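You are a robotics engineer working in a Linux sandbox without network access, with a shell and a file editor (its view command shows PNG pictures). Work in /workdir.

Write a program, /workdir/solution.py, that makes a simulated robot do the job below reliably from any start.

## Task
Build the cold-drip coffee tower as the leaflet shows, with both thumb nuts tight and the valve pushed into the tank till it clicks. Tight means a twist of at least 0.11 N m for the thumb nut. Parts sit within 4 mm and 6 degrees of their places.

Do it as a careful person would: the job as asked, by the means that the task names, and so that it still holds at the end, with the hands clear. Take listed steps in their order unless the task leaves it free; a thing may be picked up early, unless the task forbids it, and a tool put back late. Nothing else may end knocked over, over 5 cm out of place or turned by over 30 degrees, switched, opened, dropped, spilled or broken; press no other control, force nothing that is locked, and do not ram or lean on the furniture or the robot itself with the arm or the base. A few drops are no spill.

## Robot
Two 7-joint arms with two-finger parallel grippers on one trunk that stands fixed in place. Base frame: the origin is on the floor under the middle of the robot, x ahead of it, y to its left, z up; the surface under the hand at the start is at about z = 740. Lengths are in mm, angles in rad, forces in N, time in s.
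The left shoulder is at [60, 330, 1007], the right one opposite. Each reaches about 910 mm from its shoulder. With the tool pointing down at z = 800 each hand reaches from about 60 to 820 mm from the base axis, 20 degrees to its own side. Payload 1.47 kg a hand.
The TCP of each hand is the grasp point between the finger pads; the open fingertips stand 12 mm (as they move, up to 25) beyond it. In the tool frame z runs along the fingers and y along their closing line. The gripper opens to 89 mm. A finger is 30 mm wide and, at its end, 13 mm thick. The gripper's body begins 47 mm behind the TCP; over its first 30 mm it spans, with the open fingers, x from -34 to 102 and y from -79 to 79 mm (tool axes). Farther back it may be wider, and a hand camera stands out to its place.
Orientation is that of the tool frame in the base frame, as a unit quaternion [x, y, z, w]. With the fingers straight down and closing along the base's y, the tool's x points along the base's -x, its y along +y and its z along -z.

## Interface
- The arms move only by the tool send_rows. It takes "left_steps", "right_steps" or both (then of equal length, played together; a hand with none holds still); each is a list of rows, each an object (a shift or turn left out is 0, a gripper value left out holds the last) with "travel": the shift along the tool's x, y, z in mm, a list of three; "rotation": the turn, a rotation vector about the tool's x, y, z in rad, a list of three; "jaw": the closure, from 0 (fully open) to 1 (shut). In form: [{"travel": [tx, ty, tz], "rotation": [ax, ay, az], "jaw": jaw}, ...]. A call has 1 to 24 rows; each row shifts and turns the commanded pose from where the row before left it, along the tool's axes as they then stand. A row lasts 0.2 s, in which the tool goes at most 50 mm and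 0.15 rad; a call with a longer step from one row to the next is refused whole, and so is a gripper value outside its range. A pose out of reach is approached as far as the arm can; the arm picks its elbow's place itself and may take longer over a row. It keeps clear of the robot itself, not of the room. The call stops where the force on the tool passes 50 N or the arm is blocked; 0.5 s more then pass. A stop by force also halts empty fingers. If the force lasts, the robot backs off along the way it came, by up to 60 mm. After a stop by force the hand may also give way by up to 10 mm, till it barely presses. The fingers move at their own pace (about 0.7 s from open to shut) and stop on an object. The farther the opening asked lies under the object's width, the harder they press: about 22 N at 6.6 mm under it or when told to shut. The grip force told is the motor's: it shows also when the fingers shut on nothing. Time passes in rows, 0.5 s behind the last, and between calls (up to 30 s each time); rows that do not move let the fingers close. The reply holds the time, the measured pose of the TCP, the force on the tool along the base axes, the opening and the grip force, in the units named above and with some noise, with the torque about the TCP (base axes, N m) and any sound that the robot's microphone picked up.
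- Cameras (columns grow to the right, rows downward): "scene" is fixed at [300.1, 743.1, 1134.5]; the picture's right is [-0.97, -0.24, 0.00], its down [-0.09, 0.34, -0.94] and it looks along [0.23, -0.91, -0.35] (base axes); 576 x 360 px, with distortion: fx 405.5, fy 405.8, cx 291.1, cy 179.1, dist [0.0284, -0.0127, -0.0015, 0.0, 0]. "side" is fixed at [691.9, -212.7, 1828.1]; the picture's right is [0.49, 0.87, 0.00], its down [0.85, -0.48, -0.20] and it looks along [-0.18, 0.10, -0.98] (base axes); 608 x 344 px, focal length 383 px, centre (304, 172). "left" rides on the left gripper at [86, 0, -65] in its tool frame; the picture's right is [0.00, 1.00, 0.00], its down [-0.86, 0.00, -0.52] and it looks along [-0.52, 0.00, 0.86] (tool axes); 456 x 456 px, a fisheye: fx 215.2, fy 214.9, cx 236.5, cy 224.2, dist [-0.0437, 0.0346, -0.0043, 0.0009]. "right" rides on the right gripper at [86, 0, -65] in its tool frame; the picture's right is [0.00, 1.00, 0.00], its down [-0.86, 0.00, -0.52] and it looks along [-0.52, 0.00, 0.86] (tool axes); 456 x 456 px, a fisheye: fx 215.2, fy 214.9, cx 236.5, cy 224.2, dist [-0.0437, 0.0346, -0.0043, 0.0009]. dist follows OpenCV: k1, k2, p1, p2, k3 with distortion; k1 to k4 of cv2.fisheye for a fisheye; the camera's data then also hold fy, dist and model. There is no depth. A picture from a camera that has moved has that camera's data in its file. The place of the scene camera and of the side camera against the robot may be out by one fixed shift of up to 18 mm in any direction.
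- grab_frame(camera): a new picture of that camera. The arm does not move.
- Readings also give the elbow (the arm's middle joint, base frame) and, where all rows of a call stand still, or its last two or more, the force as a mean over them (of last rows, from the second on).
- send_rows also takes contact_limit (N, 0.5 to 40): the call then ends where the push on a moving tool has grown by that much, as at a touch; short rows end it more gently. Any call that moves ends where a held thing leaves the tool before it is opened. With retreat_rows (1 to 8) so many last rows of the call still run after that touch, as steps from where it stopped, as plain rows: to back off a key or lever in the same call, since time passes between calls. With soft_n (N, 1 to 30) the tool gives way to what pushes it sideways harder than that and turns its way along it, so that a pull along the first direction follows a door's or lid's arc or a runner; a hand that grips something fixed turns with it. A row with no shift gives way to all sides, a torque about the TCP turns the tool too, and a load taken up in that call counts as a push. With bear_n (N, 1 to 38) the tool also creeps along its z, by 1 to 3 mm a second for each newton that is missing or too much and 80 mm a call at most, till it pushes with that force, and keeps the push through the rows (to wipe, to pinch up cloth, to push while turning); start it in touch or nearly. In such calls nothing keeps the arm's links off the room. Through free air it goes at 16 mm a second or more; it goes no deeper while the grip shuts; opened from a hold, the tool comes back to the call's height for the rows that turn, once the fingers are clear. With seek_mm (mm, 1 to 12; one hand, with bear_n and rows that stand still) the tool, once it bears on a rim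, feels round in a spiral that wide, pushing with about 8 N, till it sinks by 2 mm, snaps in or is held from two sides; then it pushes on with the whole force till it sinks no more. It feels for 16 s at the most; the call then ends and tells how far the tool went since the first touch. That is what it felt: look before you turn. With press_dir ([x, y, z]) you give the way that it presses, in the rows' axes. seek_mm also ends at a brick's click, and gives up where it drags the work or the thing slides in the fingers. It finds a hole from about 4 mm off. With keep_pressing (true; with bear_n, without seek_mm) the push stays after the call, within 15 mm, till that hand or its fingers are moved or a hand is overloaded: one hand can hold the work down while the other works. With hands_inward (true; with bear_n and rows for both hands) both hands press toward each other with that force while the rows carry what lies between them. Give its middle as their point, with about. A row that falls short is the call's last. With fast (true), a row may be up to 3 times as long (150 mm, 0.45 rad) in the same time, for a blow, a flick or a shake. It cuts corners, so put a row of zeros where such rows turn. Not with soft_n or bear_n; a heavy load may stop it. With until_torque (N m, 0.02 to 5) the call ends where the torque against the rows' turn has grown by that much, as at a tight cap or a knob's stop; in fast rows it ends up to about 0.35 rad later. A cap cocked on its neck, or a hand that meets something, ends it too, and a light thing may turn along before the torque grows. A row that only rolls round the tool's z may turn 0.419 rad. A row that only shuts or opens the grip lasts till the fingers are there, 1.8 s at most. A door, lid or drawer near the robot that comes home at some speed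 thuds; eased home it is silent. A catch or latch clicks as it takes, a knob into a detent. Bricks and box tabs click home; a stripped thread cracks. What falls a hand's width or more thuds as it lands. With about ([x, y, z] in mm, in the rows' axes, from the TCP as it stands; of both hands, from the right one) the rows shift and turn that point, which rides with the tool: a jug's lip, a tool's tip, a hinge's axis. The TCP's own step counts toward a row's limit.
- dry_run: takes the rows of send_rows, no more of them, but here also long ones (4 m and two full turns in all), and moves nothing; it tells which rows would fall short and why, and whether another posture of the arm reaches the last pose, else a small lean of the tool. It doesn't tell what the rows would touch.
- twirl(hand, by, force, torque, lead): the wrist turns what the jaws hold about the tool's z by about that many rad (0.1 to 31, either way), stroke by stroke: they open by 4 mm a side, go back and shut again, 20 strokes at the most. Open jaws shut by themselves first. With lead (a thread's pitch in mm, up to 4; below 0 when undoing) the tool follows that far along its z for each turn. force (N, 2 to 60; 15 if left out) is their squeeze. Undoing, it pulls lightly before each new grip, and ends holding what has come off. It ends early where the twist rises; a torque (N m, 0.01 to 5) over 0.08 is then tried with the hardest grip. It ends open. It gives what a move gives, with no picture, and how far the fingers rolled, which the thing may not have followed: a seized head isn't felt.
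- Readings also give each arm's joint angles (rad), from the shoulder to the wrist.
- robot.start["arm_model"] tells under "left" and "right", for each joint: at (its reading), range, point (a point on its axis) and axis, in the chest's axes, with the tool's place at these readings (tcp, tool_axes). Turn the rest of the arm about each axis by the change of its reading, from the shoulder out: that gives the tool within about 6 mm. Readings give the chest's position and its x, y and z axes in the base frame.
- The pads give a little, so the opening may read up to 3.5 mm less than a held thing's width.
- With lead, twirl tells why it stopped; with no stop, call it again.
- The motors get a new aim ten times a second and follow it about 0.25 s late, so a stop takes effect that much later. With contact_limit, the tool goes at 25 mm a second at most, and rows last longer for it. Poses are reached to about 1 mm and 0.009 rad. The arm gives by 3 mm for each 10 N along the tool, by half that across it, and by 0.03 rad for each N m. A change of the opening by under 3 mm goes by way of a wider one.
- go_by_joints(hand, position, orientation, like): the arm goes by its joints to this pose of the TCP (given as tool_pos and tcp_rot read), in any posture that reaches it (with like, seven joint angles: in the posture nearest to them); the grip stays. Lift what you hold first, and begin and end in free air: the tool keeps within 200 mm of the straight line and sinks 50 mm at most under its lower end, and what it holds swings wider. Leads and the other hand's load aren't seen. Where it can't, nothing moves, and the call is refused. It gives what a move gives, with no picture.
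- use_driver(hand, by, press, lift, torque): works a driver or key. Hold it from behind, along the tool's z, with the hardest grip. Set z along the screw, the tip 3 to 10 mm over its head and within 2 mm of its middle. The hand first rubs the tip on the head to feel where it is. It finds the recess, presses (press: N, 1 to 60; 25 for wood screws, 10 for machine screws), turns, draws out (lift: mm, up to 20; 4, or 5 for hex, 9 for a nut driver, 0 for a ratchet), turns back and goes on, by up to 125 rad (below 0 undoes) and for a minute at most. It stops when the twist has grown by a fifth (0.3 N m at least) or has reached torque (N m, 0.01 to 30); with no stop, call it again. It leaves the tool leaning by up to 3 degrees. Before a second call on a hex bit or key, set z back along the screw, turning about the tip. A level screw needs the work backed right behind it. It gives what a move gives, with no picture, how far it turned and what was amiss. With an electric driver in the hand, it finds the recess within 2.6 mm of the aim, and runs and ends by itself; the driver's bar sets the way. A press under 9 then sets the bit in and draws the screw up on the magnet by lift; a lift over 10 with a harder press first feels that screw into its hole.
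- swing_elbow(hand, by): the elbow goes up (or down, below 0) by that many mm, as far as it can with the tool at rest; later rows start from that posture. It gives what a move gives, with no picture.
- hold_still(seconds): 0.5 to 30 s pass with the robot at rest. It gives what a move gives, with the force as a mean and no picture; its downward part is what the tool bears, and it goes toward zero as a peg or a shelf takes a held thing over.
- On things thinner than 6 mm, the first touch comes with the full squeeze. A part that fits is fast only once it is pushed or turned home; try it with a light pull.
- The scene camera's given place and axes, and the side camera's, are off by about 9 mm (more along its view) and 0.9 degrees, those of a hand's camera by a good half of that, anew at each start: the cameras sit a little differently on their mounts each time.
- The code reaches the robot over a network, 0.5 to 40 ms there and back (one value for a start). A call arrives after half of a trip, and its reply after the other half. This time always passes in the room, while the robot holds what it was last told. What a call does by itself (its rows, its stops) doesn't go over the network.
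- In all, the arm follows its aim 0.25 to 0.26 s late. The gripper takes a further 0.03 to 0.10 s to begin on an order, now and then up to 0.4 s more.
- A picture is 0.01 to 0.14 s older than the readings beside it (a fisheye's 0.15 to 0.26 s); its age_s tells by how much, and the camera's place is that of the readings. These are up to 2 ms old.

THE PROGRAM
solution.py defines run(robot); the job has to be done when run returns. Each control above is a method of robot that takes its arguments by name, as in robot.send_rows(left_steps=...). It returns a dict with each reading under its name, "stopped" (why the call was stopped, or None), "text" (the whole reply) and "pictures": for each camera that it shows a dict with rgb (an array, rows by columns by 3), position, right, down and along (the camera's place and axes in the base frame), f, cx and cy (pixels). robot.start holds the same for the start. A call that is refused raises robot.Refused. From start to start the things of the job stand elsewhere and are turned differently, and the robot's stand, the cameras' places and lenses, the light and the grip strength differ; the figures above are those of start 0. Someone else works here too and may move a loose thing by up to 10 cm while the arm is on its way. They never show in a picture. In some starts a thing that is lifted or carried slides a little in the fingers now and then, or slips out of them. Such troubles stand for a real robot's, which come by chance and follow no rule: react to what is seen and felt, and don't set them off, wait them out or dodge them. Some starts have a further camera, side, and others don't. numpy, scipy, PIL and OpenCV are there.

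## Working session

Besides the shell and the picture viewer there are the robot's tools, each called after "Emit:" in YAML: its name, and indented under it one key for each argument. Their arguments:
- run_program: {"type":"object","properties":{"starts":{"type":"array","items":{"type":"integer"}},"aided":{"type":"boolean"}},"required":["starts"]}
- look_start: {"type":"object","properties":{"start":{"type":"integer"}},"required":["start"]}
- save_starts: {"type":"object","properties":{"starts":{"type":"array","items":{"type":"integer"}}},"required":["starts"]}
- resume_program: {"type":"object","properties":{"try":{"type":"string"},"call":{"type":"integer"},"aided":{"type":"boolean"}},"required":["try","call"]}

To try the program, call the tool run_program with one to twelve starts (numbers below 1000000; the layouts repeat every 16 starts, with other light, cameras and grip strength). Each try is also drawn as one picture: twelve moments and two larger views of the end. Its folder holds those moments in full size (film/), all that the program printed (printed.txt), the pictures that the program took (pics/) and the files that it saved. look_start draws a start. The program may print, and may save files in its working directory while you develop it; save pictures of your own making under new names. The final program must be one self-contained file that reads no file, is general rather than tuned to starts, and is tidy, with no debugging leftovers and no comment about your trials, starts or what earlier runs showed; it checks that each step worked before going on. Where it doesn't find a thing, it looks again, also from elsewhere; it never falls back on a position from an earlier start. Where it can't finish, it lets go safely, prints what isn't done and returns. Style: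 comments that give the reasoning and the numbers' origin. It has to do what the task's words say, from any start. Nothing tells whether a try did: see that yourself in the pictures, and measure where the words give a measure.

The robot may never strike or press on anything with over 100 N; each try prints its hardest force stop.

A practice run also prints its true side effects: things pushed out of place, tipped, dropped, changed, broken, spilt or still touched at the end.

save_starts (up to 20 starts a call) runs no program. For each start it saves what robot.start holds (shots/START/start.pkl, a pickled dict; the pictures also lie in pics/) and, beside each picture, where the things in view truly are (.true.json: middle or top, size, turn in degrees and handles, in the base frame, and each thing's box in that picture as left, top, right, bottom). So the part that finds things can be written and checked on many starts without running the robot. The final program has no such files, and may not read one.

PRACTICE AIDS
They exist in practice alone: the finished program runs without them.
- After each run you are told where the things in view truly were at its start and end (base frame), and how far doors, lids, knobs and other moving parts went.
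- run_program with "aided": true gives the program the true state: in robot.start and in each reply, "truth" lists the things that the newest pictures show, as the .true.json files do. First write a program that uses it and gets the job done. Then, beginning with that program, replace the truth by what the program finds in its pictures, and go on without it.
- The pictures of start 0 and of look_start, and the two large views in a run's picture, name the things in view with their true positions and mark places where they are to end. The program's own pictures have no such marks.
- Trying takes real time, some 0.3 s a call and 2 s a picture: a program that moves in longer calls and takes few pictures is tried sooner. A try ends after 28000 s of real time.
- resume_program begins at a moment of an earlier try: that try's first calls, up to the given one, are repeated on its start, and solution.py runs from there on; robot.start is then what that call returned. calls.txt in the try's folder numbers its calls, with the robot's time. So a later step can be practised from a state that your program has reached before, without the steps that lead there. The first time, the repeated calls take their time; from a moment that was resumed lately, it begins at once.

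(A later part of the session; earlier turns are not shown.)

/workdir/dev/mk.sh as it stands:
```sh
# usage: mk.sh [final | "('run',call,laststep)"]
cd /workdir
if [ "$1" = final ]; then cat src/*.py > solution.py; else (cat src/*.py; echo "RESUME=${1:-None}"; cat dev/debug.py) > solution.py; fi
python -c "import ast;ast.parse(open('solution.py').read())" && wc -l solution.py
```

```bash
cd /workdir; cat src/60_build.py
```

```text
# ------------------------------------------------------------------ building

TWIST = 0.16        # N m for the nuts: the 0.11 asked for, and twice the scatter of the torque reading
# Where a part doesn't go in at the measured place, it is tried on a spiral around it, with points about 1 mm
# apart. The spiral reaches 7 mm along the pads, where a load may have slid unseen, and 2 mm across them.
SPIRAL = sorted(((x + 0.6 * (y % 2), y, 0) for x in np.arange(-6, 7) * 1.2 for y in range(-2, 3)),
                key=lambda point: math.hypot(point[0] / 2.5, point[1]))[:41]


def towed(frame, shift):
    """The rod that leads as the stand is pulled along by a shift, and its poses on the way (steps x 2).

    It swings in line behind that rod like a trailer, whose length is 120 mm or far more, as its end rubs on the table.
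    """
    post, shares = max(POSTS, key=lambda x: x * frame[:3, 0] @ shift), np.linspace(1 / 8, 1, 8)[:, None]
    rod, ahead = carry(frame, np.array([[post, 0, 0]]))[0], post * frame[:3, 0]
    angle = math.atan2(np.cross(shift, ahead)[2], shift @ ahead)
    turns = 2 * np.arctan(math.tan(angle / 2) * np.exp(-shares * np.linalg.norm(shift) / [120, 1000])) - angle
    return post, pose(rod + shares[..., None] * shift, turns[..., None] * UP) @ pose(-rod) @ frame


class Builder(Scout):
    """Carries out the leaflet's steps."""

    def __init__(self, robot):
        super().__init__(robot)
        self.done = []

    def build(self):
        self.survey()
        self.persist(self.check_stand)
        for step in STEPS:
            if step in STEPS[:2]:       # later on, shelves are in the way of the fingers
                self.persist(self.bring_in_reach)
            self.persist(self.carry_out, step)
            self.done.append(step)
            print(f"The {step.kind.name} is in place.")

    def carry_out(self, step):
        if len(self.tower) - 1 == len(self.done):
            self.mount(step)
        if step.kind is NUT:
            self.tighten(step, self.tower[-1])

    def persist(self, action, *arguments):
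        """Tries an action again and again, with the hands and the world set right in between."""
        patience, upset = 9, False
        while patience > 0:
            try:
                if upset:
                    self.recover()
                return action(*arguments)
            except Setback as setback:
                print(f"Setback: {setback}.")
                # A search of the whole table is long, and worth only one repeat.
                patience, upset = patience - (5 if isinstance(setback, Missing) else 1), True
        raise Setback("the same step has failed again and again")

    def recover(self):
        """Frees the hands after a setback, looks for what they have lost, and whether the tower was struck."""
        for arm in self.arms:
            if arm.load:
                self.put_down(arm)
            elif arm not in self.parked:
                self.withdraw(arm)
            if arm.fallen:
                fallen, arm.fallen = arm.fallen, None
                self.find_again(fallen)
        self.check_stand()

    def withdraw(self, arm):
        """Backs an empty hand off along its fingers till it has room to open wide, and opens it."""
        backed = arm.tool @ pose(np.outer(np.arange(0, -280, -10), UP))
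        rooms = self.world.room_for(backed, np.vstack([hand(arm.gap), hand(JAW_OPEN)]), (arm.fallen,))
        arm.aim = arm.tool
        arm.line(backed[np.minimum(rooms, GATE_ROOM).argmax()], 12)
        arm.open_to(JAW_OPEN)

    def seat_of(self, step, height):
        """The pose of a part at some height over its place, centred on the part that takes it in."""
        host = self.host_of(step)
        middle = carry(host.pose, np.array([[step.x, 0, TABLE + step.entry - host.pose[2, 3]]]))[0]
        return pose([*middle[:2], TABLE + height], heading_of(self.tower[0].pose) * UP)

    def host_of(self, step):
        return next(thing for thing in self.tower if thing.kind is step.host)

    def mount(self, step):
        """Takes a loose part to its seat, by way of a stop if need be, and checks that it sits there."""
        loose = [thing for thing in self.world.of_kind(step.kind) if thing not in self.tower]
        part = loose[0] if loose else self.search(step.kind)
        for _ in range(4):
            arm, stop = self.take(part, self.seat_of(step, step.release))
            if stop is None:
                self.insert(arm, step)
                self.check_seat(arm, step, part, step.release if step.kind is NUT else step.seat)
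                return self.tower.append(part)
            self.set_down(arm, [stop])
        raise Setback(f"the {step.kind.name} gets no nearer to its place")

    def take(self, part, seat):
        """Has a close look at a part and lifts it. Returns the arm, and the stop that it is bound for or None."""
        earlier = []
        for _ in range(4):
            visit, stop = plan_way(self.world, self.arms, part, seat)
            if not visit:
                self.drag(part)
                raise Setback(f"no arm could take the {part.kind.name} from where it seemed to lie to its place")
            arm, before = visit.arm, part.pose
            self.go(arm, visit.empty, visit.empty_posture)
            views = self.glance(arm, part)
            # From one side alone a short cylinder that lies looks much like one that stands, so the views add up.
            lost = [] if self.confirm(part, views + earlier) else [part]
            earlier = [] if lost else views + earlier[:3]
            lost += [thing for thing in self.strays(views) if thing is not part]
            for thing in lost:
                self.find_again(thing, views)
            same = not lost and apart(before, part.pose) < 6 and before[:3, 2] @ part.pose[:3, 2] > math.cos(0.07)
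            visit = same and best_visit(self.world, arm, part, turns_of(part.kind, part.pose), visit.hold, TAKING, 0.5)
            if visit:
                self.grasp(visit, part)
                return arm, stop
        raise Setback(f"the {part.kind.name} isn't seen twice in the same place")

    def drag(self, part):
        """Has a look at a part that no hold suits, and draws it 25 mm into the open under the shut fingers."""
        def visit_top():
            top = pose([*part.middle[:2], carry(part.pose, part.kind.skin)[:, 2].max()])
            return self.upright_visit(Thing(SPOT, top), 5.0, np.arange(24) * math.pi / 12)

        visit, before = visit_top(), part.pose
        if not visit:
            return self.find_again(part)
        self.go(visit.arm, visit.empty, visit.empty_posture)
        views = self.glance(visit.arm, part)
        if not self.confirm(part, views):
            return self.find_again(part, views)
        visit = before[:3, 2] @ part.pose[:3, 2] > math.cos(0.3) and visit_top()
        if visit:
            shifts = circle(25, 0, 12)[:, :3]
            probes = part.middle + shifts[:, None] + circle(part.kind.size + 8, 0)[:, :3]
            rooms = self.world.clearance(probes.reshape(-1, 1, 3), 0.0, (part,), most=7.0).reshape(len(shifts), -1)
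            # Of ways that are alike, the one toward the middle of the table is taken.
            shift = shifts[np.argmax(rooms.mean(1) + 0.01 * shifts @ unit(self.boards()[0][1] - part.middle))]
            self.reach_in(visit, 0.0)
            visit.arm.feel(shifted(visit.tool, -12 * UP), 2.5)
            visit.arm.line(shifted(visit.arm.aim, shift), 2.5, bear_n=3)
            self.withdraw(visit.arm)
            part.pose = shifted(part.pose, shift)
            self.find_again(part, self.glance(visit.arm, part))

    def reach_in(self, visit, gap):
        """Brings the open fingers from their gate to either side of a thing, feeling for anything in the way."""
        arm = visit.arm
        self.go(arm, visit.empty, visit.empty_posture)
        arm.open_to(gap)
        arm.feel(visit.tool)
        if apart(arm.tool, visit.tool) > 5:
            self.world.dead_ends.append(visit.tool)
            raise Setback("the fingers met something on their way in")

    def grasp(self, visit, part):
        arm = visit.arm
        self.reach_in(visit, part.kind.width + TAKING)
        arm.open_to(0.0)
        if not -4 < arm.gap - part.kind.width < 3:
            width = arm.gap
            arm.open_to(part.kind.width + TAKING)
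            self.world.dead_ends.append(visit.tool)
            raise Setback(f"the fingers shut to {width:.0f} mm, which is not the {part.kind.name}'s width")
        # The pads centre the part between them and square it with themselves.
        grip = inverse(visit.hold)
        grip[[0, 2], 3] += (inverse(arm.tool) @ visit.tool)[[0, 2], 3]
        arm.load, arm.grip = part, grip
        arm.line(visit.loaded, 8)

    def bring_over(self, arm, places):
        """Carries the load to the gate above the first of some places that its hold allows."""
        for place in places:
            visit = best_visit(self.world, arm, arm.load, turns_of(arm.load.kind, place), inverse(arm.grip), LEAVING, 1.5)
            if visit:
                self.go(arm, visit.loaded, visit.loaded_posture)
                return visit
        raise Setback(f"the {arm.load.kind.name} can't be put in its place as it is held")

    def bring_to_tower(self, arm, step):
        # Fingertips that stand out below a load that has slid may keep it from the last of its way.
        return self.bring_over(arm, [self.seat_of(step, step.release + height) for height in (0, 2.5, 5)])

    def check_grip(self, arm, views):
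        arm.grip = measure_grip(arm.load.kind, arm.grip, [view.from_hand() for view in views])

    def let_go(self, visit):
        arm = visit.arm
        part, arm.load = arm.load, None
        part.pose = arm.tool @ arm.grip
        arm.open_to(part.kind.width + LEAVING)
        arm.line(shifted(arm.aim, (visit.empty - visit.tool)[:3, 3]), 10)
        arm.open_to(JAW_OPEN)

    def set_down(self, arm, places):
        """Stands the load on the table or on a board."""
        # Where the fingertips stand out below a load that has slid, it has to drop the last few millimetres.
        places = [shifted(place, height * UP) for height in (0, 4, 9) for place in places]
        self.bring_over(arm, places)
        self.check_grip(arm, [self.view(arm)])
        visit, part = self.bring_over(arm, places), arm.load
        arm.feel(shifted(visit.tool, -2 * UP))
        self.let_go(visit)
        part.pose = visit.tool @ arm.grip

    def put_down(self, arm):
        """Gets rid of a load that can't go to its seat: upright on a free place, or else where it came from."""
        self.set_down(arm, resting_places(self.world, self.arms, arm.load) * (arm.load.kind in STEADY) + [arm.load.pose])

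    def insert(self, arm, step):
        """Measures the hold and the tower from just above it, and lowers the load into its place."""
        host, part = self.host_of(step), arm.load
        self.bring_to_tower(arm, step)
        try:
            for _ in range(2):
                views = self.glance(arm, host)
                self.check_grip(arm, views)
                stayed, visit = self.check_tower(arm, views, host), self.bring_to_tower(arm, step)
                if stayed:
                    break
            if step.kind is NUT:
                self.feel_grip(visit, step)
                visit = self.bring_to_tower(arm, step)
            arm.clicked = False
            self.lower(visit, step)
            # The pads begin to slip on the valve's knob at about 15 N.
            for force in (8, 13):
                if step.kind is VALVE and not arm.clicked:
                    arm.feel(shifted(arm.aim, -8 * UP), force)
            self.let_go(visit)
        except Slip as slip:
            print(f"Setback: {slip}; it may have fallen into its place.")
            self.withdraw(arm)
            part.pose, arm.fallen = self.seat_of(step, step.release), None
        if step.kind is VALVE and not arm.clicked:
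            raise Setback("the valve gave no click")

    def feel_grip(self, visit, step):
        """Corrects a nut's place in the fingers by setting it on the rod's end, 7 mm beside its bore.

        A nut sinks only 6 mm onto its rod, and its distance from the camera is about as much in doubt.
        """
        arm = visit.arm
        beside = shifted(visit.tool, 7 * visit.tool[:3, 1] + (TABLE + step.entry - (visit.tool @ arm.grip)[2, 3]) * UP)
        arm.line(shifted(beside, 9 * UP), 6)
        touched = arm.feel(shifted(beside, -7 * UP))["stopped"]
        nut = arm.tool @ arm.grip
        error, sight = TABLE + step.entry - nut[2, 3], unit(nut[:3, 3] - carry(arm.tool, CAMERA[None])[0])
        if touched and abs(error) > 1.5:
            way = UP + 7 * sight[2] * sight     # the variance is 7 times as great along the line of sight
            arm.grip = inverse(arm.tool) @ shifted(nut, error * way / way[2])
        arm.line(visit.loaded, 6)

    def lower(self, visit, step):
        """Lowers the load to its depth by feel: it gives way where it rubs, and tries elsewhere where it stands up."""
        arm, along = visit.arm, np.cross(visit.tool[:3, 1], UP)
        spiral = np.array(SPIRAL) @ [along, np.cross(UP, along), UP]
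        depth = TABLE + step.entry - (visit.tool @ arm.grip)[2, 3]
        centre, point, least = np.zeros(3), 0, math.inf
        arm.line(shifted(visit.tool, (depth + 6) * UP), 6)
        for _ in range(2 * len(spiral)):
            offset = (arm.aim - visit.tool)[:3, 3] * [1, 1, 0] * math.isfinite(least)
            arm.feel(shifted(visit.tool, offset - 2 * UP))
            # A rim stops a part at its entry, and a shoulder at least 10 mm short.
            short = arm.tool[2, 3] - visit.tool[2, 3]
            if short < np.clip(depth / 2, 1.5, 5) or arm.clicked and step.kind is VALVE:
                return
            if short < least - 4:       # it is a stage deeper in than before
                centre, point, least = offset, 0, short
            arm.call("hold_still", seconds=0.5)
            rub = np.array(arm.read("force")) * [1, 1, 0]
            if np.linalg.norm(rub) > 1.5:
                # The arm gives by 0.15 mm a newton; as much again makes some play.
                centre = offset + 0.3 * rub - spiral[point]
            elif point + 1 < len(spiral):
                point += 1
            else:
                break
            arm.line(shifted(arm.aim, 3 * UP))
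            arm.feel(shifted(visit.tool, centre + spiral[point] + (short + 3) * UP))
        arm.line(shifted(arm.aim, (visit.loaded - arm.aim)[2, 3] * UP), 6)
        raise Setback(f"the {arm.load.kind.name} stops {short:.0f} mm above its place")

    def check_seat(self, arm, step, part, height):
        """Looks whether a part sits at a height over its place, within the 4 mm and 6 degrees that are allowed."""
        part.pose = self.seat_of(step, height)
        views = self.glance(arm, part)
        self.check_tower(arm, views, self.host_of(step))
        others, results = [thing for thing in self.world.things if thing is not part], []
        for guess in sorted({step.seat, step.release, step.entry}):
            trial = Thing(part.kind, self.seat_of(step, guess))
            fit([trial], views, others, (3, 3, 3, 0.05, 0.05, 0.05))
            # Upright sides match at any height, so the one that the arm has felt counts for a little more.
            results.append((certainty(trial, views, others, by_colour=False) * (1.15 if guess == height else 1), trial))
        mark, seen = likeliest(results)
        part.pose = seen.pose
        if mark < 0.6 * SURE:
            del self.tower[len(self.done) + 1:]
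            self.find_again(part, views)
            raise Setback(f"the {part.kind.name} didn't stay in its place")
        off = apart(part.pose, self.seat_of(step, height))
        if off > 4 or lean_of(part.pose) > 6:
            raise Setback(f"the {part.kind.name} sits {off:.0f} mm and {lean_of(part.pose):.0f} degrees off its place")

    def upright_visit(self, thing, above, headings):
        """A visit straight from above, at one of some headings, with the fingertips so many mm over a thing's foot."""
        hold = pose((above + finger_tip(thing.kind.width)) * UP) @ TOOL_DOWN
        frames = pose(thing.pose[:3, 3], np.outer(headings, UP))
        visits = [best_visit(self.world, arm, thing, frames, hold, LEAVING + 2, 0.5) for arm in self.arms]
        return min(filter(None, visits), key=lambda visit: visit.cost + 2 * (visit.arm in self.parked), default=None)

    def tighten(self, step, nut):
        """Turns a nut down its thread, of 1.5 mm pitch, till the twist is reached with the nut on the shelf."""
        for _ in range(2):
            visit = self.upright_visit(nut, 3.5, np.arange(24) * math.pi / 12)
            if not visit:
                raise Setback("no arm reaches the nut from straight above")
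            arm = visit.arm
            if arm in self.parked:
                self.go(arm, visit.empty, visit.empty_posture)
                self.check_tower(arm, self.glance(arm, nut), nut)
        self.reach_in(visit, NUT.width + LEAVING + 2)
        # The nut takes four turns; each call makes two and a half.
        for _ in range(5):
            tight = "rose to the torque" in arm.call("twirl", hand=arm.side, by=15, torque=TWIST, lead=1.5)["text"]
            if tight:
                break
            # The tool follows the thread even where the nut doesn't; it must not come down on the shelf.
            arm.aim = arm.tool
            arm.line(shifted(arm.aim, max(0.0, TABLE + step.seat + visit.hold[2, 3] - arm.aim[2, 3]) * UP))
        nut.pose = pose((arm.tool @ inverse(visit.hold))[:3, 3])
        self.withdraw(arm)
        self.check_seat(arm, step, nut, step.seat)
        if not tight:
            raise Setback("the nut doesn't get tight")

    def bring_in_reach(self):
        """Slides the stand nearer, as little as will do, if no arm could turn one of the nuts from straight above."""
        stand = self.tower[0]
        # The TCP is 297 mm over the table when the open fingers are well clear of a nut on its rod.
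        nuts = pose([[x, 0, 297] for x in POSTS]) @ TOOL_DOWN

        def stretch(frames):
            return np.min([arm.stretch(frames[..., None, :, :] @ nuts) for arm in self.arms], 0).max()

        shifts = sorted(np.mgrid[-140:141:5, -140:141:5, 0:1].reshape(3, -1).T, key=np.linalg.norm)
        if stretch(stand.pose) > REACH - 5:
            if not any(stretch(towed(stand.pose, shift)[1][-1]) < REACH - spare and self.slide_stand(shift)
                       for spare in (20, 12, 6) for shift in shifts):
                print("There is no room to slide the stand nearer.")
            elif stretch(stand.pose) > REACH - 5:
                raise Setback("the stand is still too far off")

    def slide_stand(self, shift):
        """Pulls the stand along by its leading rod, if its way is free."""
        stand = self.tower[0]
        post, way = towed(stand.pose, shift)
        # The base's outline is held 12 mm up, so that the table keeps its distance and a board doesn't.
        now, rooms = (self.world.room_for(shifted(frames, 12 * UP), STAND.balls(np.eye(4)), self.tower)
                      for frames in (stand.pose, way))
        if rooms.min() < min(now - 0.5, 11):
            return False
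        place = pose([post, 0, 195])
        # The fingers close along the pull, so that they keep the stand from tipping.
        headings = math.atan2(shift[1], shift[0]) + np.array([-0.5, 0.5]) * math.pi
        visit = self.upright_visit(Thing(HANDLE, stand.pose @ place), 0.0, headings)
        if not visit:
            return False
        arm = visit.arm
        self.go(arm, visit.empty, visit.empty_posture)
        if not self.check_tower(arm, self.glance(arm, stand), stand):
            raise Setback("the stand was not where it had been")
        self.reach_in(self.upright_visit(Thing(HANDLE, stand.pose @ place), 0.0, headings) or visit, HANDLE.width + 9)
        arm.open_to(0.0)
        # Pulled flat from that high up, it would ride on its front edge and veer; so that edge is lifted a little.
        start = arm.aim
        arm.line(shifted(start, 6 * UP), 2)
        arm.feel(shifted(start, shift + 6 * UP), 10)
        arm.line(shifted(arm.aim, -6 * UP), 2)
        stand.pose = shifted(stand.pose, (arm.tool - start)[:3, 3] * [1, 1, 0])
        arm.open_to(HANDLE.width + 9)
        self.withdraw(arm)
        self.check_stand()
        return True

    def finish(self):
        """Leaves the hands empty and out of the way, and tells what is not done."""
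        for arm in self.arms:
            try:
                if arm.load:
                    self.put_down(arm)
                if arm not in self.parked:
                    self.withdraw(arm)
                    self.park(arm)
            except (Setback, self.robot.Refused) as setback:
                print(f"The {arm.side} hand can't be taken out of the way: {setback}.")
        left = [step.kind.name for step in STEPS if step not in self.done]
        print("Not done: " + ", ".join(left) + "." if left else "The tower is built.")


def run(robot):
    builder = Builder(robot)
    try:
        builder.build()
    except (Setback, robot.Refused) as setback:
        print(f"Giving up: {setback}.")
    builder.finish()
```

```bash
cd /workdir; bash dev/mk.sh; cat dev/debug.py; cat dev/lg.sh
```

```text
2275 solution.py

# ======================= development only
import pickle,time,os,sys,traceback
np.set_printoptions(precision=1,suppress=True,linewidth=200)
cv2.setNumThreads(1); FORCE=RESUME[3] if RESUME and len(RESUME)>3 else None
NAMES={'drip stand':STAND,'small carafe':CARAFE,'oak shelf':OAK_SHELF,'grounds chamber':CHAMBER,'filter disc':FILTER,'drip spreader':SPREADER,'black shelf':BLACK_SHELF,'thumb nut':NUT,'water tank':TANK,'drip valve':VALVE,'tank lid':LID,'glassware board':GLASS_BOARD,'shelf board':SHELF_BOARD,'tower leaflet':LEAFLET,'scrap tray':TRAY}
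KN={k:n for n,k in NAMES.items()}
class Spy:
    def __init__(s,r,n0=0): s.r=r; s.start=r.start; s.Refused=r.Refused; s.n=n0; s.truth=[]; s.t=0; s.bad=0; s.views=[]; s.out=open('log.txt','w')
    def __getattr__(s,name):
        def f(**k):
            rep=getattr(s.r,name)(**k); s.n+=1; s.t=rep.get('time_s',s.t)
            if rep.get('truth'): s.truth=rep['truth']
            if name=='grab_frame': s.pic=rep['pictures'][k['camera']]
            for l in rep['text'].split('\n'):
                if l.startswith(('heard','fingers rolled')) or l.startswith('stopped') and 'contact_limit' not in k: s.say('   ',name,l[:150])
            if name=='go_by_joints': s.say('    adopt')
            return rep
        return f
    def say(s,*a): print('%d %.0f'%(s.n,s.t),*a,file=s.out,flush=True)
def terr(spy,kind,frame):
    c=[t for t in spy.truth if NAMES.get(t['name']) is kind]
    if not c: return '?'
    m=frame[:3,:3]@kind.middle+frame[:3,3]; t=min(c,key=lambda t:np.linalg.norm(m-t['centre']))
    s='err %s tilt %.0f/%d'%(m-t['centre'],lean_of(frame),t['tilt'])
    if not kind.round: s+=' yaw %.1f'%((math.degrees(heading_of(frame))-t['yaw']+45)%90-45)
    return s
def things_of(b): return [(KN.get(t.kind),t.pose) for t in b.world.things]
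log=[]; _appraise=appraise
def appraise(*a,**k):
    r=_appraise(*a,**k); log.append(r); return r
class Dev(Builder):
    def dump(s,tag,views,**k):
        s.nd=getattr(s,'nd',0)+1
        pickle.dump(dict(tag=tag,views=[v.raw for v in views],things=things_of(s),tower=[s.world.things.index(t) for t in s.tower if t in s.world.things],**k),open('d%03d_%s.pkl'%(s.nd,tag),'wb'))
    def view(s,arm):
        v=super().view(arm); p=dict(s.robot.pic); p['rgb']=cv2.imencode('.png',p['rgb'])[1]
        v.raw=dict(pic=p,tool=v.tool,gap=v.gap,side=arm.side,mount=v.camera.mount,white=v.camera.white,truth=s.robot.truth,load=arm.load and (KN[arm.load.kind],arm.grip))
        s.robot.views.append(v); return v
    def travel(s,arm,target,posture):
        try: super().travel(arm,target,posture)
        finally:
            if np.abs(arm.joints-posture)[3:].max()>.5 or sweep(arm.tool,target)>7: s.robot.say('    astray',arm.side,np.array2string(arm.joints,precision=2),np.array2string(posture,precision=2),'%.1f'%sweep(arm.tool,target))
    def survey(s):
        if RESUME: return
        super().survey(); s.dump('survey',s.robot.views); T={}
        for v in s.robot.views:
            for t in v.raw['truth']: T[t['name'],round(t['centre'][0]/8),round(t['centre'][1]/8)]=t
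        s.robot.truth=list(T.values()); s.robot.views.clear()
        for t in s.world.things: s.robot.say('survey',t.kind.name,t.middle.round(),terr(s.robot,t.kind,t.pose))
    def confirm(s,thing,views):
        s.dump('confirm',views,i=s.world.things.index(thing)); log.clear(); r=super().confirm(thing,views)
        s.robot.say('  confirm',r,len(views),[(round(float(m),2),round(lean_of(x.pose))) for m,x in log[:8] if m],terr(s.robot,thing.kind,thing.pose)); return r
    def strays(s,views):
        r=super().strays(views)
        for t in r: s.robot.say('  stray',t.kind.name,terr(s.robot,t.kind,t.pose))
        return r
    def find_again(s,thing,views=()):
        s.robot.views.clear(); old=things_of(s); i=s.world.things.index(thing)
        try: super().find_again(thing,views)
        finally: s.dump('again',list(views)+s.robot.views,old=old,i=i)
        s.robot.say('  found again',thing.kind.name,thing.middle.round(),terr(s.robot,thing.kind,thing.pose))
    def check_grip(s,arm,views):
        s.dump('grip',views); g=arm.grip; super().check_grip(arm,views); k=arm.load.kind
        m=lambda G:G[:3,:3]@k.middle+G[:3,3]
        s.robot.say('  grip change',m(arm.grip)-m(g),np.degrees(turn_between(g,arm.grip)),'c %.2f'%certainty(Thing(k,arm.grip),[v.from_hand() for v in views],[]),terr(s.robot,k,arm.tool@arm.grip),'| prior',terr(s.robot,k,arm.tool@g))
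    def check_tower(s,arm,views,host):
        s.dump('tower',views,i=s.world.things.index(host)); n=s.robot.n; r=super().check_tower(arm,views,host)
        s.robot.say('  tower',r,len(views),'RING' if s.robot.n>n else '','c %.2f'%max(certainty(t,views,s.world.things,False) for t in s.tower),terr(s.robot,STAND,s.tower[0].pose),'| host',terr(s.robot,host.kind,host.pose)); return r
    def grasp(s,v,part):
        h=v.hold; s.robot.say('  grasp',v.arm.side,'slant %.0f'%math.degrees(math.atan2(-h[0,2],-h[2,2])),'roll %.0f'%math.degrees(math.asin(h[1,2])),'hold',h[:3,3],'cost %.1f'%v.cost,v.arm.joints)
        super().grasp(v,part); s.robot.say('  held gap',v.arm.gap)
    def set_down(s,arm,places):
        s.robot.say('  set down',places[0][:3,3]); super().set_down(arm,places)
    def let_go(s,v):
        s.robot.say('  let go: off plan',(v.arm.tool-v.tool)[:3,3],'pokes',getattr(v.arm,'pokes',[])); v.arm.pokes=[]; super().let_go(v)
    def feel_grip(s,v,step):
        g=v.arm.grip; super().feel_grip(v,step); s.robot.say('  felt grip',(v.arm.grip-g)[:3,3],v.arm.pokes); v.arm.pokes=[]
    def check_seat(s,arm,step,part,height):
        s.marks=[]; s.robot.views.clear()
        try: super().check_seat(arm,step,part,height)
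        finally: s.robot.say('  seat','c %.2f'%certainty(part,s.robot.views[:3],s.world.things,False),terr(s.robot,part.kind,part.pose),'z %.1f'%(part.pose[2,3]-TABLE),'cpu %.0f'%time.process_time())
    def tighten(s,step,nut):
        s.checkpoint('tighten')
        try: super().tighten(step,nut)
        finally: s.robot.say('  nut',terr(s.robot,NUT,nut.pose),'z %.1f'%(nut.pose[2,3]-TABLE))
    def checkpoint(s,name):
        s.robot.say('==',name); s.robot.views.clear()
        pickle.dump(dict(things=things_of(s),tower=[s.world.things.index(t) for t in s.tower],done=len(s.done),front=s.world.front,parked=[a.side for a in s.parked],
            cams=[(s.cameras[a].mount,s.cameras[a].white) for a in s.arms]),open('state%d.pkl'%s.robot.n,'wb'))
    def bring_in_reach(s):
        s.checkpoint('reach'); super().bring_in_reach()
    def mount(s,step):
        s.checkpoint(step.kind.name)
        if FORCE and step.kind.name in FORCE and not getattr(s,'forced',None)==step:
            s.forced=step; p=[t for t in s.world.of_kind(step.kind) if t not in s.tower][0]; a=p.middle; s.drag(p); s.robot.say('dragged',a,p.middle)
        return super().mount(step)
_play=Arm.play
def play(s,poses,**o):
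    r=_play(s,poses,**o)
    if not s.load and 'contact_limit' in o and r['stopped']: s.robot.say('  met',r['stopped'][:90],(s.tool-poses[-1])[:3,3],np.degrees(turn_between(poses[-1],s.tool)),'F',s.read('force'),s.read('torque'),'gap',s.gap,'way',len(poses))
    if s.load and 'contact_limit' in o: s.pokes=getattr(s,'pokes',[])+[round(float((s.tool@s.grip)[2,3]-TABLE),1)]
    return r
Arm.play=play
_print=print
def run(robot):
    global print
    spy=Spy(robot,RESUME[1] if RESUME else 0); t0=time.time()
    def print(*a,**k):
        if 'file' in k: return _print(*a,**k)
        spy.say('##',*a)
        if 'in place' not in a[0]: _print(*a,**k); spy.bad+=1
        else: spy.bad=0
        if spy.bad>12: raise KeyError('dev guard')
    if RESUME:
        st0=pickle.load(open('/workdir/shots/0/start.pkl','rb')); rep=robot.hold_still(seconds=0.5); spy.start={'arm_model':st0['arm_model'],**robot.start,**rep}
        spy.start['pictures']={c:robot.grab_frame(camera=c)['pictures'][c] for c in ('left','right')}; spy.n+=3
    b=Dev(spy)
    try:
        if RESUME:
            st=pickle.load(open('/workdir/runs/%s/state%d.pkl'%RESUME[:2],'rb'))
            b.world.things=[Thing(NAMES[n],p) for n,p in st['things']]; b.tower=[b.world.things[i] for i in st['tower']]; b.done=list(STEPS[:st['done']]); b.world.front=st['front']
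            b.parked={a for a in b.arms if a.side in st['parked']}
            for a,(m,w) in zip(b.arms,st['cams']): b.cameras[a].mount,b.cameras[a].white=m,w
            for step in STEPS[st['done']:RESUME[2]]:
                if step in STEPS[:2]: b.persist(b.bring_in_reach)
                b.persist(b.carry_out,step)
                b.done.append(step)
        else: b.build()
    except (Setback,robot.Refused) as e: print('Giving up: %s'%e); spy.say(traceback.format_exc())
    except Exception: _print(traceback.format_exc()[-700:]); spy.say(traceback.format_exc()); return
    b.finish(); _print('sim %.0f real %.0f cpu %.0f'%(spy.t,time.time()-t0,time.process_time()))
for s in "$@"; do echo "=== $s"; grep -v -e '^  File' -e '^    ' -e ' survey ' -e 'is in place' -e '^Trace' -e '^$' -e '^Setback' /workdir/runs/$s/log.txt | uniq | cut -c1-190; done
```

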